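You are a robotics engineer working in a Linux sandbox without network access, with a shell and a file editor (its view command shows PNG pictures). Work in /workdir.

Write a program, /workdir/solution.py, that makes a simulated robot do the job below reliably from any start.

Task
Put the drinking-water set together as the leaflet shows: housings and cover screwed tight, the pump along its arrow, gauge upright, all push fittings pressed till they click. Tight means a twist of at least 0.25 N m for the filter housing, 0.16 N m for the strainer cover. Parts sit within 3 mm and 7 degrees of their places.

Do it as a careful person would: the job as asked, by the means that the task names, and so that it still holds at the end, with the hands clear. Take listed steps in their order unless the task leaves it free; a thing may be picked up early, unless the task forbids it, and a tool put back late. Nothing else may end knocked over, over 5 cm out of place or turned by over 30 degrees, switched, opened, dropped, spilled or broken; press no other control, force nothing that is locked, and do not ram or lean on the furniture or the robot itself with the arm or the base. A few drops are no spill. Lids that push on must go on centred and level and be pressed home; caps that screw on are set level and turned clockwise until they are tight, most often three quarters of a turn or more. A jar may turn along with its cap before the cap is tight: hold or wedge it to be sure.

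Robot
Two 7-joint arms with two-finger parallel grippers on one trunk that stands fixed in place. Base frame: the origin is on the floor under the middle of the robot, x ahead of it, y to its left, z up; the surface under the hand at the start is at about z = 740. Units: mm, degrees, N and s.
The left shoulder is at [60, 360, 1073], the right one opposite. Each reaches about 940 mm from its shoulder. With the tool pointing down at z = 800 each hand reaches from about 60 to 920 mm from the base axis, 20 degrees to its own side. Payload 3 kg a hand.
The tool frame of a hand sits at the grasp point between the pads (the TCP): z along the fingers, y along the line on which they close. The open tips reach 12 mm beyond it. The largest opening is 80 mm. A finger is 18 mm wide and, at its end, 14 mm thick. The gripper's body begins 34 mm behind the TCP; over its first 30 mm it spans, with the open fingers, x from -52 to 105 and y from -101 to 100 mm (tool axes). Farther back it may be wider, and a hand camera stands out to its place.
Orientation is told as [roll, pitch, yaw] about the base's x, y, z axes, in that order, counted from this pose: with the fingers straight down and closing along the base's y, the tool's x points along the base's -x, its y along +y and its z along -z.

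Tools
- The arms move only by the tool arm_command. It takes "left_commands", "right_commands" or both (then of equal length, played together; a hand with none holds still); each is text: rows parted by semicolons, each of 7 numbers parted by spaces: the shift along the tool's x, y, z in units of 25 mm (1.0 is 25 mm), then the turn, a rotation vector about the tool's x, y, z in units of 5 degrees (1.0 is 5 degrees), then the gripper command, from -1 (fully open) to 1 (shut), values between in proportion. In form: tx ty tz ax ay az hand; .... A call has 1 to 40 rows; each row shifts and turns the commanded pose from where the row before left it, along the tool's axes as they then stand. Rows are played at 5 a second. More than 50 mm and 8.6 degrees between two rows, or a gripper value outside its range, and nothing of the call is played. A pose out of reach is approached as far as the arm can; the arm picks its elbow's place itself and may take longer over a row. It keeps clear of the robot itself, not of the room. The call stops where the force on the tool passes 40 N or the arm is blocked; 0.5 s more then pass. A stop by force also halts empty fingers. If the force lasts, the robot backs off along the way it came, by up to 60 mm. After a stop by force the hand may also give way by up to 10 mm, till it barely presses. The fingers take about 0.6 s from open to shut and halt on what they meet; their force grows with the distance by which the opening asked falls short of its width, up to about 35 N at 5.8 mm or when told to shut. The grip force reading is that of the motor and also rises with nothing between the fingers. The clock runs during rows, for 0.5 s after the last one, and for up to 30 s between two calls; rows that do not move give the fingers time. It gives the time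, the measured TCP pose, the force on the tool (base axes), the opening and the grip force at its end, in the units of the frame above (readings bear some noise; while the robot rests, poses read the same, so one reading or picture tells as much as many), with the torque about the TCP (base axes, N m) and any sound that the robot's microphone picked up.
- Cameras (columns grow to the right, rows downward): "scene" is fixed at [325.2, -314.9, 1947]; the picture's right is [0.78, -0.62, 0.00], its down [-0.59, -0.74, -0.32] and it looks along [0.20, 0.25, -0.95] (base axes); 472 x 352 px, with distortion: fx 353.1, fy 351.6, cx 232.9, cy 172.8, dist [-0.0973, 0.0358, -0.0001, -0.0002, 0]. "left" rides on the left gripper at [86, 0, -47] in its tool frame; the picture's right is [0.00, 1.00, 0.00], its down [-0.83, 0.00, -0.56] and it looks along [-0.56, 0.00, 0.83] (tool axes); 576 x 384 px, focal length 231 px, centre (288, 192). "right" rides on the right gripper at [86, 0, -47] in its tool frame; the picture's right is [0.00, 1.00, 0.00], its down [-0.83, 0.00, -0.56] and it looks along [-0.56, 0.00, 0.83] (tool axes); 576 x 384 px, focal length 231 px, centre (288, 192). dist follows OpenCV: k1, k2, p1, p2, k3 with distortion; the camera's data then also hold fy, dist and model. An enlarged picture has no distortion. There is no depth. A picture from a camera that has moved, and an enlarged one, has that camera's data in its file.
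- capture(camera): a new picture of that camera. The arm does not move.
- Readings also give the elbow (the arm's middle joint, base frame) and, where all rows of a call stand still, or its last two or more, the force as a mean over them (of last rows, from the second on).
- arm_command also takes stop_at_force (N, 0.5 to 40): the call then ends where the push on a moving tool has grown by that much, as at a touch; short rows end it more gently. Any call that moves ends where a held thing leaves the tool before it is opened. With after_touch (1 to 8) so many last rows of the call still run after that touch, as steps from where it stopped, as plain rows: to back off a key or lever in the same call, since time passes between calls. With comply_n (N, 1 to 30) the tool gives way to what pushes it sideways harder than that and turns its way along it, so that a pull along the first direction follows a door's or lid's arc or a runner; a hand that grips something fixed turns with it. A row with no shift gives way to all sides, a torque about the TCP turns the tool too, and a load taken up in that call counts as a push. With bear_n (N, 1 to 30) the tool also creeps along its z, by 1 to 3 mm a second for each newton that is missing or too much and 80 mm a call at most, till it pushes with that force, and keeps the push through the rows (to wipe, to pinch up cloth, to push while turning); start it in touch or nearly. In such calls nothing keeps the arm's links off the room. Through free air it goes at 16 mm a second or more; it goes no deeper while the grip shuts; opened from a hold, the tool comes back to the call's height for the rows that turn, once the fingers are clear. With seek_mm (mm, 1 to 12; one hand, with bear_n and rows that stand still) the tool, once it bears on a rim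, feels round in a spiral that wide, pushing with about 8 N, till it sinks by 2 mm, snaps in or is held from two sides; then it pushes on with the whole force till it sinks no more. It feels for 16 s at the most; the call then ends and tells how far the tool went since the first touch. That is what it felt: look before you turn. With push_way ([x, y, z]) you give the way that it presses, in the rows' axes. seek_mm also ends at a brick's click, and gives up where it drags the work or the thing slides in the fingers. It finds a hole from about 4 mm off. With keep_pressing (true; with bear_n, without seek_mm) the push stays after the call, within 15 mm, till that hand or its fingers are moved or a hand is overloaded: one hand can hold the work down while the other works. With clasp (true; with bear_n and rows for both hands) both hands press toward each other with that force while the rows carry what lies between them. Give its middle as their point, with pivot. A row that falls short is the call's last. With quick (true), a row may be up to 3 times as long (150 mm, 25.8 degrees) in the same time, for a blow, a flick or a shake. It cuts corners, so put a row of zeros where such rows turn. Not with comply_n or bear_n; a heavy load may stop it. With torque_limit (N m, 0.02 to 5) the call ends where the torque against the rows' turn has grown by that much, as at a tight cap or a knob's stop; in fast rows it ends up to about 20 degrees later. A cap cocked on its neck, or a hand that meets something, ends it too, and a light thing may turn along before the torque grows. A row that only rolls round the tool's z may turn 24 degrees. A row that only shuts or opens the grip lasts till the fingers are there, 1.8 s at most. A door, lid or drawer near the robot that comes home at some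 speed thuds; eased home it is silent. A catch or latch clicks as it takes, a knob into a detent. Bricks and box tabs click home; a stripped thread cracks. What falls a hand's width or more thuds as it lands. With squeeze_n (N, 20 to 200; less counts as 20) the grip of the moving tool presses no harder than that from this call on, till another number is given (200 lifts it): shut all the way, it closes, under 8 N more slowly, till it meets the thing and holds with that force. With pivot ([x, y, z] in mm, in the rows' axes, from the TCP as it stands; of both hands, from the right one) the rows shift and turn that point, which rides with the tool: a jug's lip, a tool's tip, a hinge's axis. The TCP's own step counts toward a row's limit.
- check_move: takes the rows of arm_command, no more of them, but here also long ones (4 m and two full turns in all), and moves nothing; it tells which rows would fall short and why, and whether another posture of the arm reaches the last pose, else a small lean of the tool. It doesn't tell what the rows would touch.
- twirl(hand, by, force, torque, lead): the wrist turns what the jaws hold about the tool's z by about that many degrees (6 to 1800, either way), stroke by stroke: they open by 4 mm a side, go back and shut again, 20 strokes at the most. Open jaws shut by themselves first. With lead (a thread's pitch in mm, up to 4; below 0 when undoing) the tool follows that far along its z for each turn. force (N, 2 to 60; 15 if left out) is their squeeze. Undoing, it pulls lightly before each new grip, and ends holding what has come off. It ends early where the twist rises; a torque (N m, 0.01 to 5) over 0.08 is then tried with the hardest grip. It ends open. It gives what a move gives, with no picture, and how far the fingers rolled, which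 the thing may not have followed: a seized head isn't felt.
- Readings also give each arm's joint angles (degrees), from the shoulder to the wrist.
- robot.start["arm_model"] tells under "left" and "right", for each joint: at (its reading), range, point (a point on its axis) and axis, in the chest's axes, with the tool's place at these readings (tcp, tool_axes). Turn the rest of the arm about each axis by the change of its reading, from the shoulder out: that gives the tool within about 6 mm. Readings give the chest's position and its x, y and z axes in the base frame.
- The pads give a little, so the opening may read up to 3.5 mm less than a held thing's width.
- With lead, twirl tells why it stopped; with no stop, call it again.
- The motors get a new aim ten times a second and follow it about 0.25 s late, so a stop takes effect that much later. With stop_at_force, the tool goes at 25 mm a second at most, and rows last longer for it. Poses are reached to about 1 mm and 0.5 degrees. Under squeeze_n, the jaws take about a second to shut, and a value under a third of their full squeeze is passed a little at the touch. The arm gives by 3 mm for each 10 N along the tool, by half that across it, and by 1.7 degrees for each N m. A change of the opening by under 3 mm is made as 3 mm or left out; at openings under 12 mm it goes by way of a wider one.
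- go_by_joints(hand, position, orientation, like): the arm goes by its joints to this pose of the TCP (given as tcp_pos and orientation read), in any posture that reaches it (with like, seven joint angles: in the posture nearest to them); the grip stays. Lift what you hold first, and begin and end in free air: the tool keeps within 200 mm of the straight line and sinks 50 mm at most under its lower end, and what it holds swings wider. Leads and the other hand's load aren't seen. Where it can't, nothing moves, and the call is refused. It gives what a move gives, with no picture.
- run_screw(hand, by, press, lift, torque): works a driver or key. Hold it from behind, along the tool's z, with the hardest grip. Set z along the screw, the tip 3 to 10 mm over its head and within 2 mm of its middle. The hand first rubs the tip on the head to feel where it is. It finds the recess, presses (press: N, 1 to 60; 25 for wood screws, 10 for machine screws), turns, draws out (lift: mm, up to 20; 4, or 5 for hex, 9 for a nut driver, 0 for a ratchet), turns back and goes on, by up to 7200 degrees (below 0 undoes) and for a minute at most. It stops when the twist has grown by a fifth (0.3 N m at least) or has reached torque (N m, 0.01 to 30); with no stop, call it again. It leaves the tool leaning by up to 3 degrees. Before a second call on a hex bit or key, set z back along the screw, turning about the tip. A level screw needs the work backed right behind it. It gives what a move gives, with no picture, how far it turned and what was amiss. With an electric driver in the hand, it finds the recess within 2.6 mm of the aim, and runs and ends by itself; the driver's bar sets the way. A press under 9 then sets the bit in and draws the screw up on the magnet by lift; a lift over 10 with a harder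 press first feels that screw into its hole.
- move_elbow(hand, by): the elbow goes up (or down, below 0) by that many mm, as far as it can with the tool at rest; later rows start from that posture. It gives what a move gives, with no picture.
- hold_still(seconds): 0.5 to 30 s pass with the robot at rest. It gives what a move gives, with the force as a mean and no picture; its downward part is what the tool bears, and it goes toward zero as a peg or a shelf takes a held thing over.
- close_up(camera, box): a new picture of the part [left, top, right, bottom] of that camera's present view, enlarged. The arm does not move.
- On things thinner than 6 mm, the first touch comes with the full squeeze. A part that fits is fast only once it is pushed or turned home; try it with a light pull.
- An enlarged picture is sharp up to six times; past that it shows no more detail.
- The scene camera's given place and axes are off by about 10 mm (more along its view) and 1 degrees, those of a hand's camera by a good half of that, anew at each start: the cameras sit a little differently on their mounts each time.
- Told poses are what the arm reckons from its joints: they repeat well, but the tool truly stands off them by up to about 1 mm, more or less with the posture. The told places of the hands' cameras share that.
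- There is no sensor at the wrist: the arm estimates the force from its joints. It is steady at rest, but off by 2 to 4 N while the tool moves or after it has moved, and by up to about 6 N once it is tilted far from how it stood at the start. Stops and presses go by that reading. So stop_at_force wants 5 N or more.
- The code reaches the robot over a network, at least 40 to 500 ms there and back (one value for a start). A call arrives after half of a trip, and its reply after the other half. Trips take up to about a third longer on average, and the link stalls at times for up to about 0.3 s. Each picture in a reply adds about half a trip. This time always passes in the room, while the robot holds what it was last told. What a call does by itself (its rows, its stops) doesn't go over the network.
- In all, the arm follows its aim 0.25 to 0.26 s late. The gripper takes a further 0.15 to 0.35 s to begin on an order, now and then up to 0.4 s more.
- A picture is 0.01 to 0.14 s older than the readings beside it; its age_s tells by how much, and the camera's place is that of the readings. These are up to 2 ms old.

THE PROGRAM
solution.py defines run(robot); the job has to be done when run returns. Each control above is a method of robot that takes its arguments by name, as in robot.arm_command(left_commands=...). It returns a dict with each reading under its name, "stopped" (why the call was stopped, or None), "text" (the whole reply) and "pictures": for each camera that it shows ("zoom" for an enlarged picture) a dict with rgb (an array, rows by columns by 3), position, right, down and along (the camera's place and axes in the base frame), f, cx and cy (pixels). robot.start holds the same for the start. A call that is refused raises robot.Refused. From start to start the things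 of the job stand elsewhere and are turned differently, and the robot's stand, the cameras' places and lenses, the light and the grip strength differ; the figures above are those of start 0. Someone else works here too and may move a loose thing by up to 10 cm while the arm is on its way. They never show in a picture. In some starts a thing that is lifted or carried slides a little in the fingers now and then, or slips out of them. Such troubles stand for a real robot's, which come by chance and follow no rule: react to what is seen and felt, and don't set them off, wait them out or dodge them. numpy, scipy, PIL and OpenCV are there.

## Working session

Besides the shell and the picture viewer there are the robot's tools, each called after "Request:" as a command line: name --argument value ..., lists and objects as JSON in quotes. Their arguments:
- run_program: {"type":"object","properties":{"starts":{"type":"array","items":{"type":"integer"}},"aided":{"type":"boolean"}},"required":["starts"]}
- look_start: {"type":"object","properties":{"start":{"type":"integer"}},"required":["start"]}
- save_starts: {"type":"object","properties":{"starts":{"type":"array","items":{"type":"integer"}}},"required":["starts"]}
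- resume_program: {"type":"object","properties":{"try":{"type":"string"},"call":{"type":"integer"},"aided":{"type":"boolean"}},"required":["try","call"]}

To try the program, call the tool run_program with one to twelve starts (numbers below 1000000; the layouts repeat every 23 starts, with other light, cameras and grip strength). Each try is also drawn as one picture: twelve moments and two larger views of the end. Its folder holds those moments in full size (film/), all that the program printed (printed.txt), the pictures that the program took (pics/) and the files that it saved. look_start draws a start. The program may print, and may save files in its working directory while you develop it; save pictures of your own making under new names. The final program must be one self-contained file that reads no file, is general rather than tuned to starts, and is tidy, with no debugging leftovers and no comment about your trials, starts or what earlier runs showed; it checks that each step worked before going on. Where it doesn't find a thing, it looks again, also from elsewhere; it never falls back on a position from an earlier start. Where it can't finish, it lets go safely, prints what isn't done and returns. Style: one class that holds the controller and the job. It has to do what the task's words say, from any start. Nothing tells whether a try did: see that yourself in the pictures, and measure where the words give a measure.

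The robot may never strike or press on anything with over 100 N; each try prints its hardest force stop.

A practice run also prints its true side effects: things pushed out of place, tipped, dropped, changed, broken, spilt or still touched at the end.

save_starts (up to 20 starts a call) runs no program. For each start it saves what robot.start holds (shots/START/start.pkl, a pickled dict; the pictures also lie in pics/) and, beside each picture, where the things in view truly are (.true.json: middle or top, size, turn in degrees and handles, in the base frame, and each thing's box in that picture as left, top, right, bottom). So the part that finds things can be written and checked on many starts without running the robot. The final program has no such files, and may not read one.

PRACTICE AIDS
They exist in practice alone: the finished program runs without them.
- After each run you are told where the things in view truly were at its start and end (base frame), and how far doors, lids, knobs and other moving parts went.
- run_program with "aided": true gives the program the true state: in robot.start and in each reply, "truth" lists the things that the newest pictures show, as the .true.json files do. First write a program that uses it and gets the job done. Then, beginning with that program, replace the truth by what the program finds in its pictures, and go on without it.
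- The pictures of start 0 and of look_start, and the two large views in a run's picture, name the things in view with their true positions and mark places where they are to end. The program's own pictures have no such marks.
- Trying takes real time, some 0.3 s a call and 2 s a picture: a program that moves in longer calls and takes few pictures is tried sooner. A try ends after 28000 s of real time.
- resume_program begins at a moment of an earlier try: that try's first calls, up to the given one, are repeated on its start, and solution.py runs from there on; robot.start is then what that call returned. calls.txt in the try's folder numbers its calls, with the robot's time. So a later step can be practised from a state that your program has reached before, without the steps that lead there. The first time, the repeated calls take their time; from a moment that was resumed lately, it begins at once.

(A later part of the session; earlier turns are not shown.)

Request:
run_program --starts '[184,185,186,187,188,189,190,191,192,193,194,195]'

```text
start 184: the program ran to its end; ended at 719 s after 340 calls; force stops 0; side effects: none; picture: runs/083_start184/film.png
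truly, at the start (base frame, mm): seal ring middle [522.0, 329.0, 750.0], turned -96.0 degrees; white cartridge middle [604.0, 226.0, 775.0], turned -85.0 degrees; seal ring middle [612.0, 319.0, 750.0], turned -96.0 degrees; black cartridge middle [384.0, 250.0, 775.0], turned -12.0 degrees; seal ring middle [701.0, 309.0, 750.0], turned -96.0 degrees; orange cartridge middle [819.0, 322.0, 775.0], turned -74.0 degrees; strainer mesh middle [583.0, 463.0, 757.0], turned 6.0 degrees; filter housing middle [918.0, -346.0, 768.0], turned 166.0 degrees; filter housing middle [815.0, -208.0, 768.0], turned -89.0 degrees; filter housing middle [466.0, 149.0, 768.0], turned 35.0 degrees; strainer cover middle [528.0, -16.0, 760.0], turned -29.0 degrees; water pump middle [715.0, -421.0, 765.0], turned -146.0 degrees; link pipe middle [449.0, -337.0, 748.0], turned -78.0 degrees; blue hose tail middle [456.0, -80.0, 749.0], turned 45.0 degrees; link pipe middle [890.0, -476.0, 748.0], turned 110.0 degrees; green hose tail middle [817.0, -487.0, 749.0], turned 60.0 degrees
truly, at the end (base frame, mm): seal ring middle [712.0, 39.0, 766.0], turned -171.0 degrees; white cartridge middle [712.0, 38.0, 819.0], turned -105.0 degrees; seal ring middle [712.0, -51.0, 766.0], turned 122.0 degrees; black cartridge middle [713.0, -50.0, 819.0], turned -151.0 degrees; seal ring middle [713.0, -138.0, 766.0], turned 61.0 degrees; orange cartridge middle [713.0, -138.0, 819.0], turned -156.0 degrees; strainer mesh middle [583.0, 463.0, 757.0], turned 6.0 degrees; filter housing middle [918.0, -346.0, 768.0], turned 166.0 degrees; filter housing middle [328.0, 350.0, 768.0], turned 53.0 degrees; filter housing middle [712.0, 38.0, 821.0], turned -106.0 degrees; strainer cover middle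 [528.0, -16.0, 760.0], turned -29.0 degrees; water pump middle [715.0, -421.0, 765.0], turned -146.0 degrees; link pipe middle [449.0, -337.0, 748.0], turned -78.0 degrees; blue hose tail middle [456.0, -80.0, 749.0], turned 45.0 degrees; link pipe middle [890.0, -476.0, 748.0], turned 110.0 degrees; green hose tail middle [817.0, -487.0, 749.0], turned 60.0 degrees
seal ring: in place
seal ring: in place
seal ring: in place
white cartridge: in place
black cartridge: in place
orange cartridge: in place
the arm was stopped: stopped in row 7 (left hand): the held thing left the tool; the commanded pose is now the measured one
looking for the filter housing
filter housing: in place
the arm was stopped: stopped in row 8 (right hand): the held thing left the tool; the commanded pose is now the measured one
looking for the filter housing
stopped: there is no way for the arm
not done: filter housing, filter housing, strainer mesh, strainer cover, pump, link pipe, link pipe, blue hose tail, green hose tail, gauge

start 185: the program ran to its end; ended at 1890 s after 843 calls; force stops 0; side effects: none; picture: runs/083_start185/film.png
truly, at the start (base frame, mm): seal ring middle [564.0, 360.0, 750.0], turned -104.0 degrees; white cartridge middle [521.0, -33.0, 775.0], turned -39.0 degrees; seal ring middle [651.0, 338.0, 750.0], turned -104.0 degrees; black cartridge middle [657.0, 172.0, 775.0], turned -168.0 degrees; seal ring middle [738.0, 315.0, 750.0], turned -104.0 degrees; orange cartridge middle [523.0, 68.0, 775.0], turned 119.0 degrees; strainer mesh middle [827.0, 278.0, 757.0], turned 40.0 degrees; filter housing middle [797.0, -226.0, 768.0], turned 49.0 degrees; filter housing middle [740.0, -538.0, 768.0], turned 88.0 degrees; filter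 housing middle [764.0, 163.0, 768.0], turned -162.0 degrees; strainer cover middle [575.0, 204.0, 760.0], turned -115.0 degrees; water pump middle [851.0, -485.0, 765.0], turned -174.0 degrees; link pipe middle [514.0, -238.0, 748.0], turned 122.0 degrees; blue hose tail middle [806.0, -332.0, 749.0], turned -98.0 degrees; link pipe middle [702.0, -404.0, 748.0], turned 16.0 degrees; green hose tail middle [437.0, -349.0, 749.0], turned 107.0 degrees
truly, at the end (base frame, mm): seal ring middle [712.0, -100.0, 766.0], turned 99.0 degrees; white cartridge middle [712.0, -12.0, 819.0], turned -13.0 degrees; seal ring middle [711.0, -12.0, 766.0], turned -158.0 degrees; black cartridge middle [713.0, -100.0, 819.0], turned 66.0 degrees; seal ring middle [712.0, -189.0, 766.0], turned -120.0 degrees; orange cartridge middle [711.0, -188.0, 819.0], turned 97.0 degrees; strainer mesh middle [625.0, 37.0, 795.0], turned 24.0 degrees; filter housing middle [712.0, -188.0, 821.0], turned -84.0 degrees; filter housing middle [712.0, -12.0, 821.0], turned -61.0 degrees; filter housing middle [712.0, -100.0, 821.0], turned -69.0 degrees; strainer cover middle [625.0, 37.0, 792.0], turned 91.0 degrees; water pump middle [625.0, -100.0, 789.0], turned -90.0 degrees; link pipe middle [625.0, -156.0, 820.0], turned 90.0 degrees; blue hose tail middle [712.0, 52.0, 794.0], turned -14.0 degrees; link pipe middle [625.0, -45.0, 820.0], turned 90.0 degrees; green hose tail middle [712.0, -252.0, 794.0], turned -164.0 degrees
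seal ring: in place
seal ring: in place
seal ring: in place
white cartridge: in place
black cartridge: in place
orange cartridge: in place
filter housing: in place
filter housing: in place
filter housing: in place
strainer mesh: in place
strainer cover: in place
pump: in place
link pipe: in place
link pipe: in place
blue hose tail: in place
green hose tail: in place
gauge: in place
the set is together

start 186: the program ran to its end; ended at 1477 s after 828 calls; force stops 0; side effects: none; picture: runs/083_start186/film.png
truly, at the start (base frame, mm): seal ring middle [632.0, 368.0, 750.0], turned -84.0 degrees; white cartridge middle [418.0, 268.0, 775.0], turned -25.0 degrees; seal ring middle [721.0, 377.0, 750.0], turned -84.0 degrees; black cartridge middle [513.0, 27.0, 775.0], turned -31.0 degrees; seal ring middle [811.0, 386.0, 750.0], turned -84.0 degrees; orange cartridge middle [547.0, 213.0, 775.0], turned 63.0 degrees; strainer mesh middle [542.0, 97.0, 757.0], turned -147.0 degrees; filter housing middle [819.0, -36.0, 768.0], turned -147.0 degrees; filter housing middle [829.0, -244.0, 768.0], turned 55.0 degrees; filter housing middle [788.0, 212.0, 768.0], turned 46.0 degrees; strainer cover middle [785.0, 67.0, 760.0], turned -3.0 degrees; water pump middle [453.0, -173.0, 765.0], turned -152.0 degrees; link pipe middle [852.0, -377.0, 748.0], turned -113.0 degrees; blue hose tail middle [544.0, -225.0, 749.0], turned -48.0 degrees; link pipe middle [741.0, -389.0, 748.0], turned 137.0 degrees; pressure gauge middle [679.0, -469.0, 760.0], turned 29.0 degrees
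truly, at the end (base frame, mm): seal ring middle [711.0, -50.0, 766.0], turned 106.0 degrees; white cartridge middle [713.0, 38.0, 819.0], turned -115.0 degrees; seal ring middle [711.0, -138.0, 766.0], turned 73.0 degrees; black cartridge middle [713.0, -50.0, 819.0], turned -134.0 degrees; seal ring middle [712.0, 38.0, 766.0], turned -139.0 degrees; orange cartridge middle [713.0, -138.0, 819.0], turned -104.0 degrees; strainer mesh middle [626.0, 87.0, 795.0], turned -63.0 degrees; filter housing middle [712.0, 38.0, 821.0], turned 81.0 degrees; filter housing middle [712.0, -50.0, 822.0], turned -58.0 degrees; filter housing middle [712.0, -138.0, 821.0], turned -168.0 degrees; strainer cover middle [625.0, 87.0, 792.0], turned 109.0 degrees; water pump middle [625.0, -50.0, 789.0], turned -90.0 degrees; link pipe middle [625.0, 5.0, 820.0], turned 90.0 degrees; blue hose tail middle [712.0, 102.0, 794.0], turned 107.0 degrees; link pipe middle [625.0, -106.0, 820.0], turned 90.0 degrees; green hose tail middle [712.0, -202.0, 794.0], turned -165.0 degrees
seal ring: in place
seal ring: in place
seal ring: in place
white cartridge: in place
black cartridge: in place
orange cartridge: in place
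filter housing: in place
filter housing: in place
filter housing: in place
strainer mesh: in place
strainer cover: in place
pump: in place
link pipe: in place
link pipe: in place
looking for the blue hose tail
blue hose tail: in place
green hose tail: in place
gauge: in place
the set is together

start 187: the program did not end by itself; ended at 54 s after 32 calls; force stops 0; side effects: none; picture: runs/083_start187/film.png
truly, at the start (base frame, mm): seal ring middle [504.0, 277.0, 750.0], turned -94.0 degrees; white cartridge middle [783.0, 74.0, 775.0], turned 47.0 degrees; seal ring middle [593.0, 270.0, 750.0], turned -94.0 degrees; black cartridge middle [885.0, 61.0, 775.0], turned -104.0 degrees; seal ring middle [683.0, 264.0, 750.0], turned -94.0 degrees; orange cartridge middle [588.0, 370.0, 775.0], turned -143.0 degrees; strainer mesh middle [832.0, -19.0, 757.0], turned -96.0 degrees; filter housing middle [727.0, -426.0, 768.0], turned -162.0 degrees; filter housing middle [931.0, -503.0, 768.0], turned -98.0 degrees; filter housing middle [526.0, 164.0, 768.0], turned -157.0 degrees; strainer cover middle [504.0, 24.0, 760.0], turned -138.0 degrees; water pump middle [442.0, -488.0, 765.0], turned 123.0 degrees; link pipe middle [472.0, -266.0, 748.0], turned -47.0 degrees; blue hose tail middle [802.0, -218.0, 749.0], turned 119.0 degrees; link pipe middle [806.0, -310.0, 748.0], turned 92.0 degrees; green hose tail middle [376.0, -380.0, 749.0], turned 124.0 degrees
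truly, at the end (base frame, mm): seal ring middle [504.0, 277.0, 750.0], turned -94.0 degrees; white cartridge middle [783.0, 74.0, 775.0], turned 47.0 degrees; black cartridge middle [885.0, 61.0, 775.0], turned -104.0 degrees; strainer mesh middle [832.0, -19.0, 757.0], turned -96.0 degrees; filter housing middle [727.0, -426.0, 768.0], turned -162.0 degrees; filter housing middle [931.0, -503.0, 768.0], turned -98.0 degrees; filter housing middle [526.0, 164.0, 768.0], turned -157.0 degrees; strainer cover middle [504.0, 24.0, 760.0], turned -138.0 degrees; water pump middle [442.0, -488.0, 765.0], turned 123.0 degrees; link pipe middle [472.0, -266.0, 748.0], turned -47.0 degrees; blue hose tail middle [802.0, -218.0, 749.0], turned 119.0 degrees; link pipe middle [806.0, -310.0, 748.0], turned 92.0 degrees; green hose tail middle [376.0, -380.0, 749.0], turned 124.0 degrees; pressure gauge middle [672.0, -512.0, 760.0], turned -131.0 degrees; water set leaflet middle [969.0, -187.0, 873.0], turned -88.0 degrees; fittings block middle [581.0, -489.0, 749.0], turned -90.0 degrees

start 188: the program ran to its end; ended at 1575 s after 834 calls; force stops 2, the hardest at 40 N; side effects: none; picture: runs/083_start188/film.png
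truly, at the start (base frame, mm): seal ring middle [617.0, 395.0, 750.0], turned -86.0 degrees; white cartridge middle [504.0, 344.0, 775.0], turned 174.0 degrees; seal ring middle [707.0, 401.0, 750.0], turned -86.0 degrees; black cartridge middle [481.0, -42.0, 775.0], turned 144.0 degrees; seal ring middle [797.0, 407.0, 750.0], turned -86.0 degrees; orange cartridge middle [774.0, 115.0, 775.0], turned 66.0 degrees; strainer mesh middle [687.0, 284.0, 757.0], turned -107.0 degrees; filter housing middle [875.0, -382.0, 768.0], turned -104.0 degrees; filter housing middle [762.0, -288.0, 768.0], turned 3.0 degrees; filter housing middle [866.0, 267.0, 768.0], turned 36.0 degrees; strainer cover middle [541.0, 0.0, 760.0], turned 89.0 degrees; water pump middle [710.0, -511.0, 765.0], turned 84.0 degrees; link pipe middle [445.0, -287.0, 748.0], turned 172.0 degrees; blue hose tail middle [787.0, -542.0, 749.0], turned 7.0 degrees; link pipe middle [689.0, -380.0, 748.0], turned 124.0 degrees; green hose tail middle [573.0, -182.0, 749.0], turned 164.0 degrees
truly, at the end (base frame, mm): seal ring middle [712.0, 37.0, 766.0], turned -160.0 degrees; white cartridge middle [713.0, 37.0, 819.0], turned 60.0 degrees; seal ring middle [713.0, -138.0, 766.0], turned 64.0 degrees; black cartridge middle [713.0, -50.0, 819.0], turned 87.0 degrees; seal ring middle [712.0, -50.0, 766.0], turned -160.0 degrees; orange cartridge middle [713.0, -138.0, 819.0], turned 29.0 degrees; strainer mesh middle [626.0, 87.0, 795.0], turned -121.0 degrees; filter housing middle [712.0, -138.0, 821.0], turned -85.0 degrees; filter housing middle [712.0, -50.0, 821.0], turned -60.0 degrees; filter housing middle [712.0, 38.0, 822.0], turned 78.0 degrees; strainer cover middle [625.0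, 87.0, 792.0], turned 75.0 degrees; water pump middle [625.0, -50.0, 789.0], turned -90.0 degrees; link pipe middle [625.0, 5.0, 820.0], turned 90.0 degrees; blue hose tail middle [712.0, 102.0, 794.0], turned -21.0 degrees; link pipe middle [625.0, -106.0, 820.0], turned 90.0 degrees; green hose tail middle [712.0, -202.0, 794.0], turned 101.0 degrees
seal ring: in place
seal ring: in place
seal ring: in place
white cartridge: in place
black cartridge: in place
orange cartridge: in place
filter housing: in place
filter housing: in place
filter housing: in place
strainer mesh: in place
strainer cover: in place
pump: in place
link pipe: in place
link pipe: in place
blue hose tail: in place
the arm was stopped: stopped in row 3 (left hand): the held thing left the tool; the commanded pose is now the measured one
looking for the green hose tail
looking for the green hose tail
green hose tail: in place
gauge: in place
the set is together

start 189: the program ran to its end; ended at 1654 s after 868 calls; force stops 0; side effects: none; picture: runs/083_start189/film.png
truly, at the start (base frame, mm): seal ring middle [567.0, 483.0, 750.0], turned -97.0 degrees; white cartridge middle [473.0, 324.0, 775.0], turned -73.0 degrees; seal ring middle [657.0, 472.0, 750.0], turned -97.0 degrees; black cartridge middle [498.0, 3.0, 775.0], turned -108.0 degrees; seal ring middle [746.0, 461.0, 750.0], turned -97.0 degrees; orange cartridge middle [493.0, 210.0, 775.0], turned -170.0 degrees; strainer mesh middle [848.0, 365.0, 757.0], turned 148.0 degrees; filter housing middle [686.0, -338.0, 768.0], turned -147.0 degrees; filter housing middle [752.0, -422.0, 768.0], turned -11.0 degrees; filter housing middle [846.0, 428.0, 768.0], turned 6.0 degrees; strainer cover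 middle [708.0, 305.0, 760.0], turned 28.0 degrees; water pump middle [445.0, -165.0, 765.0], turned 101.0 degrees; link pipe middle [820.0, -55.0, 748.0], turned 89.0 degrees; blue hose tail middle [515.0, -64.0, 749.0], turned 8.0 degrees; link pipe middle [755.0, -202.0, 748.0], turned -88.0 degrees; green hose tail middle [479.0, -440.0, 749.0], turned -6.0 degrees
truly, at the end (base frame, mm): seal ring middle [712.0, 50.0, 766.0], turned -158.0 degrees; white cartridge middle [713.0, 138.0, 819.0], turned -163.0 degrees; seal ring middle [711.0, -38.0, 766.0], turned 135.0 degrees; black cartridge middle [712.0, 51.0, 819.0], turned -101.0 degrees; seal ring middle [712.0, 138.0, 766.0], turned -151.0 degrees; orange cartridge middle [712.0, -38.0, 819.0], turned 83.0 degrees; strainer mesh middle [625.0, 187.0, 795.0], turned -132.0 degrees; filter housing middle [712.0, 50.0, 821.0], turned 81.0 degrees; filter housing middle [712.0, -38.0, 821.0], turned -78.0 degrees; filter housing middle [712.0, 138.0, 821.0], turned 59.0 degrees; strainer cover middle [625.0, 187.0, 792.0], turned 75.0 degrees; water pump middle [625.0, 50.0, 789.0], turned -90.0 degrees; link pipe middle [625.0, 105.0, 820.0], turned 90.0 degrees; blue hose tail middle [712.0, 202.0, 794.0], turned -25.0 degrees; link pipe middle [625.0, -6.0, 820.0], turned 90.0 degrees; green hose tail middle [712.0, -102.0, 794.0], turned -166.0 degrees
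seal ring: in place
seal ring: in place
seal ring: in place
white cartridge: in place
black cartridge: in place
orange cartridge: in place
filter housing: in place
the arm was stopped: stopped in row 3 (right hand): the held thing left the tool; the commanded pose is now the measured one
looking for the filter housing
filter housing: in place
filter housing: in place
strainer mesh: in place
strainer cover: in place
pump: in place
link pipe: in place
link pipe: in place
blue hose tail: in place
green hose tail: in place
gauge: in place
the set is together

start 190: the program ran to its end; ended at 1663 s after 976 calls; force stops 0; side effects: none; picture: runs/083_start190/film.png
truly, at the start (base frame, mm): seal ring middle [586.0, 433.0, 750.0], turned -105.0 degrees; white cartridge middle [947.0, 375.0, 775.0], turned -104.0 degrees; seal ring middle [673.0, 409.0, 750.0], turned -105.0 degrees; black cartridge middle [550.0, 22.0, 775.0], turned -155.0 degrees; seal ring middle [760.0, 386.0, 750.0], turned -105.0 degrees; orange cartridge middle [606.0, 311.0, 775.0], turned 165.0 degrees; strainer mesh middle [758.0, 237.0, 757.0], turned 131.0 degrees; filter housing middle [875.0, 75.0, 768.0], turned -86.0 degrees; filter housing middle [804.0, -265.0, 768.0], turned 75.0 degrees; filter housing middle [835.0, 302.0, 768.0], turned 5.0 degrees; strainer cover middle [425.0, 178.0, 760.0], turned -83.0 degrees; water pump middle [456.0, -301.0, 765.0], turned 152.0 degrees; link pipe middle [496.0, -388.0, 748.0], turned -7.0 degrees; blue hose tail middle [724.0, -392.0, 749.0], turned -69.0 degrees; link pipe middle [470.0, -127.0, 748.0], turned 168.0 degrees; green hose tail middle [508.0, -52.0, 749.0], turned -29.0 degrees
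truly, at the end (base frame, mm): seal ring middle [761.0, -1.0, 766.0], turned -163.0 degrees; white cartridge middle [762.0, 87.0, 819.0], turned -61.0 degrees; seal ring middle [762.0, 87.0, 766.0], turned -151.0 degrees; black cartridge middle [761.0, 0.0, 819.0], turned -118.0 degrees; seal ring middle [763.0, -89.0, 766.0], turned -124.0 degrees; orange cartridge middle [763.0, -88.0, 819.0], turned 19.0 degrees; strainer mesh middle [675.0, 137.0, 795.0], turned 120.0 degrees; filter housing middle [762.0, 88.0, 821.0], turned 58.0 degrees; filter housing middle [762.0, 0.0, 821.0], turned -121.0 degrees; filter housing middle [762.0, -88.0, 821.0], turned -81.0 degrees; strainer cover middle [675.0, 137.0, 792.0], turned 21.0 degrees; water pump middle [675.0, 0.0, 789.0], turned -90.0 degrees; link pipe middle [675.0, 55.0, 820.0], turned 90.0 degrees; blue hose tail middle [762.0, 152.0, 794.0], turned -41.0 degrees; link pipe middle [675.0, -56.0, 820.0], turned 90.0 degrees; green hose tail middle [762.0, -152.0, 794.0], turned 178.0 degrees
seal ring: in place
seal ring: in place
the seal ring has slipped out
looking for the seal ring
seal ring: in place
white cartridge: in place
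the arm was stopped: stopped in row 3 (left hand): the held thing left the tool; the commanded pose is now the measured one
looking for the black cartridge
black cartridge: in place
orange cartridge: in place
filter housing: in place
filter housing: in place
the arm was stopped: stopped in row 5 (left hand): the held thing left the tool; the commanded pose is now the measured one
looking for the filter housing
filter housing: in place
strainer mesh: in place
the arm was stopped: stopped in row 6 (left hand): the held thing left the tool; the commanded pose is now the measured one
looking for the strainer cover
strainer cover: in place
pump: in place
link pipe: in place
link pipe: in place
looking for the blue hose tail
blue hose tail: in place
green hose tail: in place
gauge: in place
the set is together

start 191: the program ran to its end; ended at 1911 s after 863 calls; force stops 0; side effects: none; picture: runs/083_start191/film.png
truly, at the start (base frame, mm): seal ring middle [583.0, 380.0, 750.0], turned -86.0 degrees; white cartridge middle [812.0, 218.0, 775.0], turned 4.0 degrees; seal ring middle [673.0, 386.0, 750.0], turned -86.0 degrees; black cartridge middle [408.0, 178.0, 775.0], turned -37.0 degrees; seal ring middle [763.0, 393.0, 750.0], turned -86.0 degrees; orange cartridge middle [493.0, 114.0, 775.0], turned 14.0 degrees; strainer mesh middle [815.0, 163.0, 757.0], turned 46.0 degrees; filter housing middle [915.0, -297.0, 768.0], turned -8.0 degrees; filter housing middle [767.0, -554.0, 768.0], turned -91.0 degrees; filter housing middle [872.0, 422.0, 768.0], turned 113.0 degrees; strainer cover middle [729.0, 209.0, 760.0], turned -118.0 degrees; water pump middle [757.0, -299.0, 765.0], turned -123.0 degrees; link pipe middle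 [455.0, -374.0, 748.0], turned -135.0 degrees; blue hose tail middle [444.0, -185.0, 749.0], turned 42.0 degrees; link pipe middle [500.0, -68.0, 748.0], turned 81.0 degrees; green hose tail middle [829.0, -446.0, 749.0], turned -102.0 degrees
truly, at the end (base frame, mm): seal ring middle [713.0, -139.0, 766.0], turned 67.0 degrees; white cartridge middle [712.0, 38.0, 819.0], turned -10.0 degrees; seal ring middle [711.0, 38.0, 766.0], turned -166.0 degrees; black cartridge middle [712.0, -50.0, 819.0], turned -132.0 degrees; seal ring middle [712.0, -49.0, 766.0], turned -161.0 degrees; orange cartridge middle [713.0, -138.0, 819.0], turned -141.0 degrees; strainer mesh middle [625.0, 88.0, 795.0], turned 16.0 degrees; filter housing middle [712.0, -138.0, 821.0], turned -57.0 degrees; filter housing middle [712.0, 38.0, 821.0], turned -137.0 degrees; filter housing middle [712.0, -50.0, 821.0], turned -175.0 degrees; strainer cover middle [625.0, 87.0, 792.0], turned 93.0 degrees; water pump middle [625.0, -50.0, 789.0], turned -90.0 degrees; link pipe middle [625.0, 5.0, 820.0], turned 90.0 degrees; blue hose tail middle [712.0, 102.0, 794.0], turned -39.0 degrees; link pipe middle [625.0, -106.0, 820.0], turned 90.0 degrees; green hose tail middle [712.0, -202.0, 794.0], turned -165.0 degrees
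seal ring: in place
seal ring: in place
seal ring: in place
white cartridge: in place
black cartridge: in place
orange cartridge: in place
filter housing: in place
filter housing: in place
filter housing: in place
strainer mesh: in place
strainer cover: in place
pump: in place
link pipe: in place
link pipe: in place
looking for the blue hose tail
blue hose tail: in place
green hose tail: in place
gauge: in place
the set is together

start 192: the program ran to its end; ended at 622 s after 347 calls; force stops 1, the hardest at 54 N; side effects: none; picture: runs/083_start192/film.png
truly, at the start (base frame, mm): seal ring middle [681.0, 264.0, 750.0], turned -81.0 degrees; white cartridge middle [758.0, 123.0, 775.0], turned -131.0 degrees; seal ring middle [770.0, 278.0, 750.0], turned -81.0 degrees; black cartridge middle [606.0, -14.0, 775.0], turned 31.0 degrees; seal ring middle [859.0, 293.0, 750.0], turned -81.0 degrees; orange cartridge middle [445.0, 220.0, 775.0], turned 97.0 degrees; strainer mesh middle [591.0, -180.0, 757.0], turned -69.0 degrees; filter housing middle [867.0, -398.0, 768.0], turned -73.0 degrees; filter housing middle [662.0, -693.0, 768.0], turned 139.0 degrees; filter housing middle [595.0, 105.0, 768.0], turned 103.0 degrees; strainer cover middle [879.0, -90.0, 760.0], turned 112.0 degrees; water pump middle [436.0, -285.0, 765.0], turned 63.0 degrees; link pipe middle [500.0, -80.0, 748.0], turned 155.0 degrees; blue hose tail middle [488.0, -516.0, 749.0], turned 125.0 degrees; link pipe middle [909.0, -588.0, 748.0], turned -86.0 degrees; green hose tail middle [550.0, -253.0, 749.0], turned 98.0 degrees
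truly, at the end (base frame, mm): 
the strainer cover has slipped out
looking for the strainer cover
the arm was stopped: stopped (right hand): the held thing left the tool; the commanded pose is now the measured one
looking for the seal ring
the seal ring has slipped out
looking for the seal ring
seal ring: in place
seal ring: in place
the arm was stopped: stopped (left hand): the held thing left the tool; the commanded pose is now the measured one
looking for the seal ring
the seal ring has slipped out
looking for the seal ring
looking for the seal ring
stopped: there is no way to fetch the seal ring
not done: seal ring, white cartridge, black cartridge, orange cartridge, filter housing, filter housing, filter housing, strainer mesh, strainer cover, pump, link pipe, link pipe, blue hose tail, green hose tail, gauge

start 193: the program ran to its end; ended at 1745 s after 916 calls; force stops 0; side effects: none; picture: runs/083_start193/film.png
truly, at the start (base frame, mm): seal ring middle [502.0, 344.0, 750.0], turned -84.0 degrees; white cartridge middle [823.0, 114.0, 775.0], turned 50.0 degrees; seal ring middle [592.0, 353.0, 750.0], turned -84.0 degrees; black cartridge middle [448.0, 420.0, 775.0], turned -97.0 degrees; seal ring middle [681.0, 362.0, 750.0], turned -84.0 degrees; orange cartridge middle [642.0, 187.0, 775.0], turned 45.0 degrees; strainer mesh middle [531.0, 11.0, 757.0], turned -178.0 degrees; filter housing middle [795.0, -279.0, 768.0], turned -1.0 degrees; filter housing middle [731.0, -467.0, 768.0], turned -26.0 degrees; filter housing middle [851.0, 257.0, 768.0], turned -47.0 degrees; strainer cover middle [862.0, 380.0, 760.0], turned 101.0 degrees; water pump middle [809.0, -133.0, 765.0], turned 105.0 degrees;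 link pipe middle [458.0, -538.0, 748.0], turned -13.0 degrees; blue hose tail middle [364.0, -390.0, 749.0], turned 106.0 degrees; link pipe middle [442.0, -180.0, 748.0], turned -105.0 degrees; green hose tail middle [730.0, -243.0, 749.0], turned -104.0 degrees
truly, at the end (base frame, mm): seal ring middle [712.0, -50.0, 766.0], turned -158.0 degrees; white cartridge middle [713.0, 38.0, 819.0], turned 89.0 degrees; seal ring middle [711.0, -139.0, 766.0], turned 56.0 degrees; black cartridge middle [713.0, -50.0, 819.0], turned 163.0 degrees; seal ring middle [711.0, 37.0, 766.0], turned -171.0 degrees; orange cartridge middle [713.0, -138.0, 819.0], turned -98.0 degrees; filter housing middle [712.0, -138.0, 821.0], turned -73.0 degrees; filter housing middle [712.0, -50.0, 822.0], turned -58.0 degrees; filter housing middle [712.0, 38.0, 821.0], turned -41.0 degrees; strainer cover middle [625.0, 87.0, 792.0], turned 61.0 degrees; water pump middle [625.0, -50.0, 789.0], turned -90.0 degrees; link pipe middle [625.0, 5.0, 820.0], turned 90.0 degrees; blue hose tail middle [712.0, 102.0, 794.0], turned -14.0 degrees; link pipe middle [625.0, -106.0, 820.0], turned 90.0 degrees; green hose tail middle [712.0, -202.0, 794.0], turned -154.0 degrees; pressure gauge middle [625.0, -190.0, 790.0], turned -88.0 degrees
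seal ring: in place
seal ring: in place
seal ring: in place
white cartridge: in place
black cartridge: in place
orange cartridge: in place
looking for the filter housing
filter housing: in place
filter housing: in place
the arm was stopped: stopped in row 7 (right hand): the held thing left the tool; the commanded pose is now the measured one
looking for the filter housing
filter housing: in place
the strainer mesh can't be put down
looking for the strainer mesh
strainer mesh: in place
strainer cover: in place
pump: in place
link pipe: in place
link pipe: in place
blue hose tail: in place
green hose tail: in place
gauge: in place
the set is together

start 194: the program ran to its end; ended at 1885 s after 1010 calls; force stops 1, the hardest at 40 N; side effects: none; picture: runs/083_start194/film.png
truly, at the start (base frame, mm): seal ring middle [573.0, 207.0, 750.0], turned -107.0 degrees; white cartridge middle [482.0, -79.0, 775.0], turned -10.0 degrees; seal ring middle [659.0, 180.0, 750.0], turned -107.0 degrees; black cartridge middle [556.0, -43.0, 775.0], turned -138.0 degrees; seal ring middle [745.0, 154.0, 750.0], turned -107.0 degrees; orange cartridge middle [647.0, 89.0, 775.0], turned -115.0 degrees; strainer mesh middle [913.0, 143.0, 757.0], turned 141.0 degrees; filter housing middle [819.0, -388.0, 768.0], turned -138.0 degrees; filter housing middle [724.0, -608.0, 768.0], turned 143.0 degrees; filter housing middle [518.0, 351.0, 768.0], turned -117.0 degrees; strainer cover middle [832.0, 225.0, 760.0], turned 101.0 degrees; water pump middle [939.0, -471.0, 765.0], turned -169.0 degrees; link pipe middle [687.0, -383.0, 748.0], turned -12.0 degrees; blue hose tail middle [547.0, -158.0, 749.0], turned 171.0 degrees; link pipe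 middle [434.0, -522.0, 748.0], turned 143.0 degrees; green hose tail middle [401.0, -193.0, 749.0], turned -27.0 degrees
truly, at the end (base frame, mm): 
seal ring: in place
seal ring: in place
seal ring: in place
the arm was stopped: stopped (right hand): the held thing left the tool; the commanded pose is now the measured one
looking for the white cartridge
white cartridge: in place
black cartridge: in place
orange cartridge: in place
filter housing: in place
filter housing: in place
filter housing: in place
strainer mesh: in place
the arm was stopped: stopped (left hand): the held thing left the tool; the commanded pose is now the measured one
looking for the strainer cover
looking for the strainer cover
strainer cover: in place
pump: in place
link pipe: in place
link pipe: in place
blue hose tail: in place
green hose tail: in place
gauge: in place
the set is together

start 195: the program ran to its end; ended at 1734 s after 985 calls; force stops 0; side effects: none; picture: runs/083_start195/film.png
truly, at the start (base frame, mm): seal ring middle [503.0, 308.0, 750.0], turned -93.0 degrees; white cartridge middle [697.0, 140.0, 775.0], turned 90.0 degrees; seal ring middle [593.0, 303.0, 750.0], turned -93.0 degrees; black cartridge middle [587.0, 405.0, 775.0], turned -91.0 degrees; seal ring middle [683.0, 299.0, 750.0], turned -93.0 degrees; orange cartridge middle [862.0, 271.0, 775.0], turned -64.0 degrees; strainer mesh middle [793.0, 268.0, 757.0], turned 143.0 degrees; filter housing middle [819.0, -527.0, 768.0], turned 133.0 degrees; filter housing middle [874.0, -377.0, 768.0], turned 56.0 degrees; filter housing middle [569.0, 206.0, 768.0], turned 149.0 degrees; strainer cover middle [546.0, -17.0, 760.0], turned -98.0 degrees; water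 pump middle [443.0, -103.0, 765.0], turned -28.0 degrees; link pipe middle [473.0, -550.0, 748.0], turned -99.0 degrees; blue hose tail middle [697.0, -347.0, 749.0], turned -87.0 degrees; link pipe middle [471.0, -227.0, 748.0], turned -25.0 degrees; green hose tail middle [720.0, -427.0, 749.0], turned 168.0 degrees
truly, at the end (base frame, mm): seal ring middle [712.0, -187.0, 766.0], turned 145.0 degrees; white cartridge middle [712.0, -12.0, 819.0], turned 60.0 degrees; seal ring middle [712.0, -100.0, 766.0], turned 104.0 degrees; black cartridge middle [713.0, -100.0, 819.0], turned 111.0 degrees; seal ring middle [712.0, -13.0, 766.0], turned -155.0 degrees; orange cartridge middle [713.0, -188.0, 819.0], turned -2.0 degrees; strainer mesh middle [625.0, 38.0, 795.0], turned 118.0 degrees; filter housing middle [712.0, -188.0, 821.0], turned -83.0 degrees; filter housing middle [712.0, -100.0, 821.0], turned -62.0 degrees; filter housing middle [712.0, -12.0, 821.0], turned -53.0 degrees; strainer cover middle [625.0, 37.0, 792.0], turned 93.0 degrees; water pump middle [625.0, -100.0, 789.0], turned -90.0 degrees; link pipe middle [625.0, -156.0, 820.0], turned 90.0 degrees; blue hose tail middle [712.0, 52.0, 794.0], turned -51.0 degrees; link pipe middle [625.0, -45.0, 820.0], turned 90.0 degrees; green hose tail middle [712.0, -252.0, 794.0], turned -156.0 degrees
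looking for the seal ring
seal ring: put on, but not seen or felt to be home
seal ring: in place
seal ring: in place
white cartridge: in place
black cartridge: in place
orange cartridge: in place
filter housing: in place
filter housing: in place
filter housing: in place
strainer mesh: in place
strainer cover: in place
pump: in place
link pipe: in place
link pipe: in place
the arm was stopped: stopped in row 6 (right hand): the held thing left the tool; the commanded pose is now the measured one
looking for the blue hose tail
blue hose tail: in place
green hose tail: in place
gauge: in place
not done: seal ring
```

```bash
cd /workdir; cat /tmp/p3.txt; ls -la runs/083_start187 ; cat runs/083_start187/printed.txt; tail -5 runs/083_start187/calls.txt | cut -c1-250; dmesg 2>/dev/null | tail -5; ps aux --sort=-rss | head -5 | cut -c1-200
```

```text
total 13020
drwxr-xr-x   4 agent agent     4096 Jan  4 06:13 .
drwxr-xr-x 198 agent agent     4096 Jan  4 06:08 ..
-rw-r--r--   1 agent agent      647 Jan  1  1970 calls.txt
drwxr-xr-x   2 agent agent     4096 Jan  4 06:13 film
-rw-r--r--   1 agent agent  1364163 Jan  1  1970 film.png
drwxr-xr-x   2 agent agent     4096 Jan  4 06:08 pics
-rw-r--r--   1 agent agent        0 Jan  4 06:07 printed.txt
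-rw-r--r--   1 agent agent 11824572 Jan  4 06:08 rec.pkl
-rw-r--r--   1 agent agent   118337 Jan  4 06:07 solution.py
28 46.8 s capture
29 51.5 s go_by_joints
30 51.7 s capture
31 53.4 s go_by_joints
32 53.5 s capture
USER       PID %CPU %MEM    VSZ   RSS TTY      STAT START   TIME COMMAND
root         1  0.6  0.3  66244 14204 ?        S<Ll Jan03   3:34 /process_api --firecracker-init --addr 0.0.0.0:2024 --max-ws-buffer-size 32768 --block-local-connections --log-vsock-port 5002 --contro
agent     6098  0.0  0.1   7112  4204 ?        R    06:35   0:00 ps aux --sort=-rss
agent     2105  0.0  0.0   6304  3540 ?        Ss   Jan03   0:00 bash /dev/fd/3
```

View /workdir/runs/083_start192/film.png

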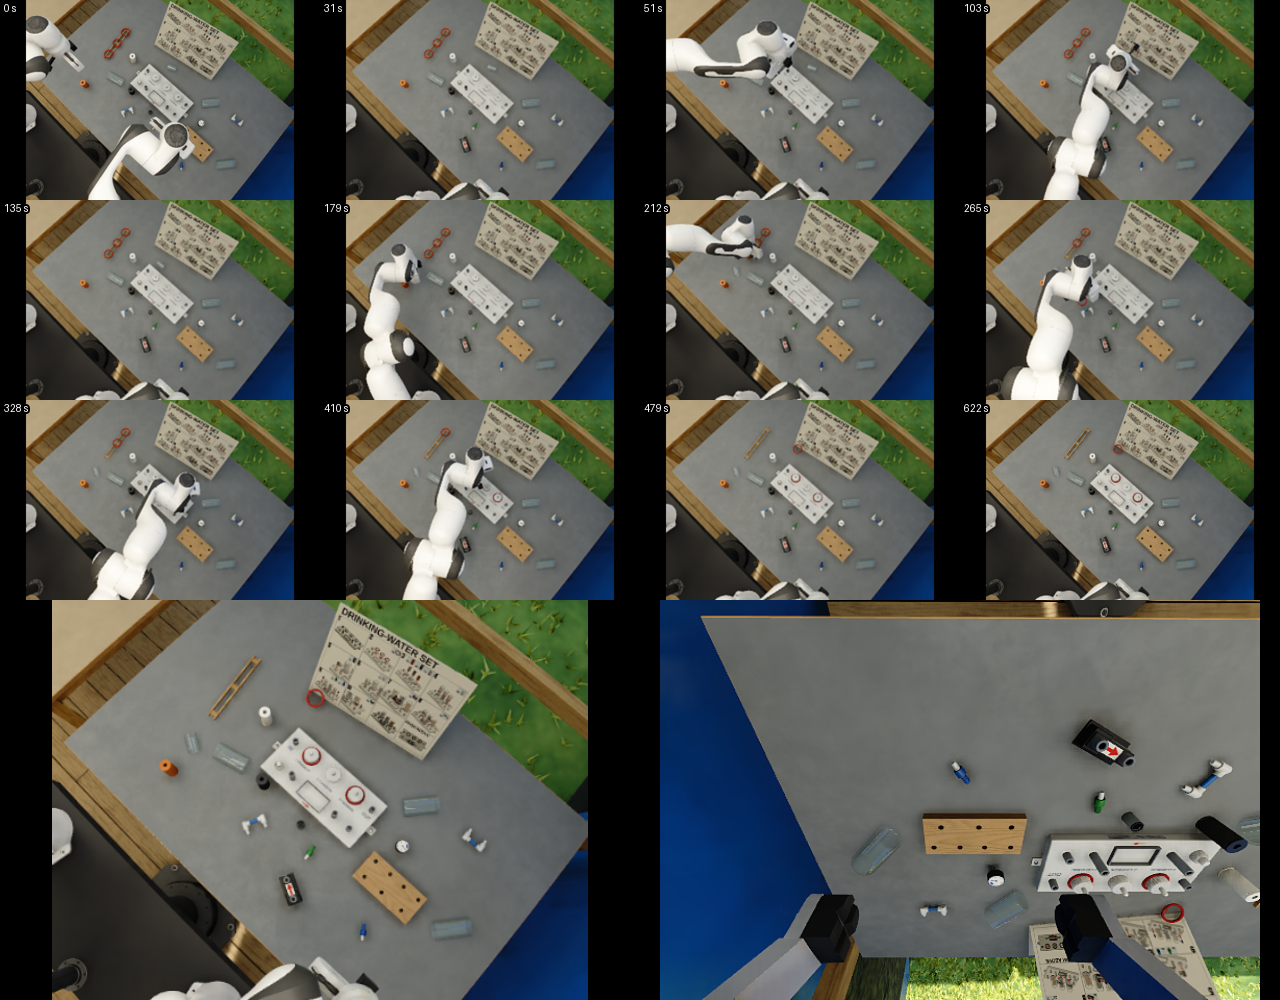

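```bash
cd /workdir; cat dev/trace.py; cat dev/mk.py
```

```text
# ---------------- dev tracing
import time as _time, pickle as _pickle, traceback as _tb
np.set_printoptions(precision=1, suppress=True, linewidth=220)
_D = [0]
_N = [0]
_PIC = [0]
def _f(fr):
    if fr is None: return 'None'
    return '%s ax%s yaw%.0f' % (fr[:3, 3], np.round(fr[:3, 2] * 100), heading(fr[:3, 0]))
def _desc(t): return '%d%s%s' % (round(angle_between(t[:3, 2], -Z)), '' if abs(t[2, 0]) < .05 else 'h' if t[2, 0] > 0 else 'l', 'r' if abs(t[2, 1]) > .1 else '')
import builtins as _b
_LOG = []
def _p(*a):
    with open('trace.txt', 'a') as f: f.write('  ' * _D[0] + ' '.join(str(x) for x in a) + '\n')
def print(*a):
    with open('trace.txt', 'a') as f: f.write(' '.join(str(x) for x in a) + '\n')
    if not str(a[0]).endswith('in place'): _b.print(*a)
def _wrap(name, before=None, after=None):
    old = getattr(Assembler, name)
    def new(s, *a, **k):
        if before: _p('>', name, 't=%.0f c=%d' % (s.now['time'], _N[0]), before(s, *a, **k))
        _D[0] += 1
        try: r = old(s, *a, **k)
        finally: _D[0] -= 1
        if after: _p('<', name, after(s, r, *a, **k))
        return r
    setattr(Assembler, name, new)
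_oldcall = Assembler.call
def _call(s, control, **k):
    _N[0] += 1
    try: r = _oldcall(s, control, **k)
    except s.robot.Refused as e:
        _p('REFUSED', control, e); raise
    o = {a: b for a, b in k.items() if not a.endswith('commands') and a not in ('position', 'orientation', 'like', 'hand')}
    if r or s.now.get('heard') or control == 'twirl' or 'bear_n' in o or 'squeeze_n' in o:
        _p('.', control, o, 'c=%d t=%.1f' % (_N[0], s.now['time']), 'tcp', s.read('tcp_pos'), 'F', s.read('force'), 'w', s.read('grip_width'), 'heard', s.now.get('heard'), 'rolled', s.now.get('fingers rolled'), 'STOP', r and r.split(': ')[-1][:48])
    return r
Assembler.call = _call
_oldview = Assembler.view_of
def _view(s, p):
    _N[0] += 1; _PIC[0] += 1
    return _oldview(s, p)
Assembler.view_of = _view
_LOUD = [0]
_oldfit = fit_pose
_FITS = []
def fit_pose(views, model, frame, spread, **k):
    r = _oldfit(views, model, frame, spread, **k)
    if _LOUD[0]:
        _p('fit pic%d' % _PIC[0], 'plate' if model is PLATE else '', 'score %.2f n%d' % (r.score, r.count), r.values)
        v = views[0]
        im = np.clip(v.rgb[:, :, ::-1], 0, 255).astype('u1').copy()
        for q in seen_edges(v, model, r.frame).spots: cv2.circle(im, tuple((q * 8).round().astype(int).tolist()), 5, (0, 255, 255), -1, cv2.LINE_AA, 3)
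        _FITS.append(1); cv2.imwrite('f%03d_%d.jpg' % (_PIC[0], len(_FITS)), im, [1, 80])
    return r
def _loud(name):
    old = getattr(Assembler, name)
    def new(s, *a, **k):
        _LOUD[0] += 1
        try: return old(s, *a, **k)
        finally: _LOUD[0] -= 1
    setattr(Assembler, name, new)
for _n in ('measure', 'sight_seat', 'check_hold', 'tuck'): _loud(_n)
def _state(s):
    return dict(mounts=s.mounts, plates=s.plates, bench=s.bench, hand=s.hand, openings=s.openings, things=[(t.sort.name, t.frame, t.lost, t.loose) for t in s.things])
def _save(s, *a, **k):
    _pickle.dump(_state(s), open('state%04d.pkl' % _N[0], 'wb')); return ''
_wrap('survey', lambda s: '', lambda s, r: _save(s) + str({h: (s.mounts[h][:3, 3], turn_of(s.mounts[h][:3, :3]), _f(s.plates[h])) for h in SIDES}) + ''.join('\n    %s %s' % (t.sort.name, _f(t.frame)) for t in s.things))
_wrap('mount', lambda s, st: _save(s) + '%d %s' % (st.number, st.sort.name), lambda s, r, st: r)
_wrap('bring', lambda s, l: '%s %s %s>%s mode %d cost %.1f last %s from %s to %s' % (l.thing.sort.name, l.hand, _desc(l.tool), _desc(l.target @ l.hold.frame), l.mode, l.cost, l.last, _f(l.thing.frame), _f(l.target)), lambda s, r, l: r)
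_wrap('shove', lambda s, p: '%s %s %s open %d by %s' % (p.thing.sort.name, p.hand, _desc(p.tool), p.opening, (p.target - p.thing.frame)[:3, 3]), lambda s, r, p: _f(p.thing.frame))
_wrap('take', None, lambda s, r, l: '%s %s w %s' % (r, _f(l.thing.frame), s.read('grip_width')))
_wrap('seek', lambda s, t: t.sort.name, lambda s, r, t: '%s %s' % (t.lost, _f(t.frame)))
_wrap('lower', None, lambda s, r, tool, *a, **k: '%s off %s F %s' % (r < 3, (s.tool() - tool)[:3, 3], s.read('force')))
_wrap('tuck', lambda s, *a: '', lambda s, r, *a: r)
_wrap('fasten', None, lambda s, r, t, st: '%s %s' % (r, carry(inverse(s.goal_of(st, st.seat, s.plates[s.hand])), t.frame[:3, 3])))
_wrap('replan_held', lambda s, l, lay: 'grip off %s %s' % ((s.held.grip - l.hold.frame)[:3, 3], turn_of(l.hold.frame[:3, :3].T @ s.held.grip[:3, :3])), lambda s, r, l, lay: l.last)
_wrap('screw', lambda s, *a: '', lambda s, r, *a: r)
_wrap('press', lambda s, *a: '', lambda s, r, *a: r)
_wrap('set_down', lambda s: '')
_wrap('pluck', lambda s, m: '%s %s %s cost %.1f w %.0f open %.0f at %s y %s' % (m.thing.sort.name, m.hand, _desc(m.tool), m.cost, m.hold.width, m.hold.opening, m.hold.frame[:3, 3], m.hold.frame[:3, 1]), lambda s, r, m: _f(m.thing.frame))
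_wrap('look_round', lambda s, p, *a: p)
_oldhang = fit_hanging
def fit_hanging(v, seat):
    l, _LOUD[0] = _LOUD[0], 0
    r = _oldhang(v, seat); _LOUD[0] = l
    _p('hanging %.2f high at %.0f' % (r.score, heading(-r.frame[:3, 2]))); return r
_oldmatch = match
def match(views, sort, *a):
    h = _oldmatch(views, sort, *a)
    _p('match', sort.name, h and '%.2f %.2f %s %s' % (h.share, h.score, h.sure, _f(h.frame)))
    return h
_oldcal = calibrate
def calibrate(v, p):
    r = _oldcal(v, p); _p('calibrate', len(v), r and (r.score, r.values, np.sqrt(np.diag(r.doubt)))); return r
_KINDS = {k.name: k for k in [BASE, LEAFLET] + SEARCH_ORDER}
def run(robot):
    s = Assembler(robot)
    try:
        if RESUME:
            st = _pickle.loads(bytes.fromhex(RESUME))
            def survey():
                s.mounts, s.plates, s.bench, s.hand, s.openings, s.floor = st['mounts'], st['plates'], st['bench'], st['hand'], st['openings'], TABLE
                for name, fr, lost, loose in st['things']:
                    s.note(_KINDS[name], fr); s.things[-1].lost, s.things[-1].loose = lost, loose
            s.survey = survey
            _N[0] = st['calls']
            if st['first']: s.clear_the_back = lambda: None
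        else: st = dict(first=0)
        old = s.mount
        s.mount = lambda step: old(step) if st['first'] <= step.number < UNTIL else step.number == UNTIL and _save(s) or True
        if 'experiment' in globals(): s.survey(); experiment(s)
        else: s.run()
    except Exception:
        print(_tb.format_exc())
    print('cpu %.0f calls %d' % (_time.process_time(), _N[0]))
_wrap('slip_on', None, lambda s, r, tool, *a: 'off %s w %s' % ((s.tool() - tool)[:3, 3], s.read('grip_width')))
_wrap('rock_loose', lambda s, *a: '', lambda s, r, *a: r)
"""mk.py [rundir call] [--until N] : builds a traced solution.py (optionally resuming from a saved state)"""
import sys,glob,pickle,re,os,py_compile
a=sys.argv[1:]; until=99
if '--until' in a: i=a.index('--until'); until=int(a[i+1]); del a[i:i+2]
res=''; exp=''
if '--exp' in a: i=a.index('--exp'); exp=open(a[i+1]).read(); del a[i:i+2]
if a:
    d=glob.glob('/workdir/runs/%s*'%a[0])[0]; st=pickle.load(open(glob.glob(d+'/**/state%04d.pkl'%int(a[1]),recursive=True)[0],'rb')); st['calls']=int(a[1])
    st['first']=sum(1 for n,f,l,loose in st['things'] if not loose)-4
    for h in ('mounts','plates'): st[h]={k:v.tolist() for k,v in st[h].items()}
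    res=pickle.dumps(st,protocol=2) and None
    import numpy as np
    for h in ('mounts','plates'): st[h]={k:np.array(v) for k,v in st[h].items()}
    res=pickle.dumps(st).hex()
src=''.join(open(f).read() for f in sorted(glob.glob('/workdir/src/*.py')))
open('/workdir/solution.py','w').write(src+open('/workdir/dev/trace.py').read()+'RESUME=%r\nUNTIL=%d\n'%(res,until)+exp)
py_compile.compile('/workdir/solution.py',doraise=True)
```

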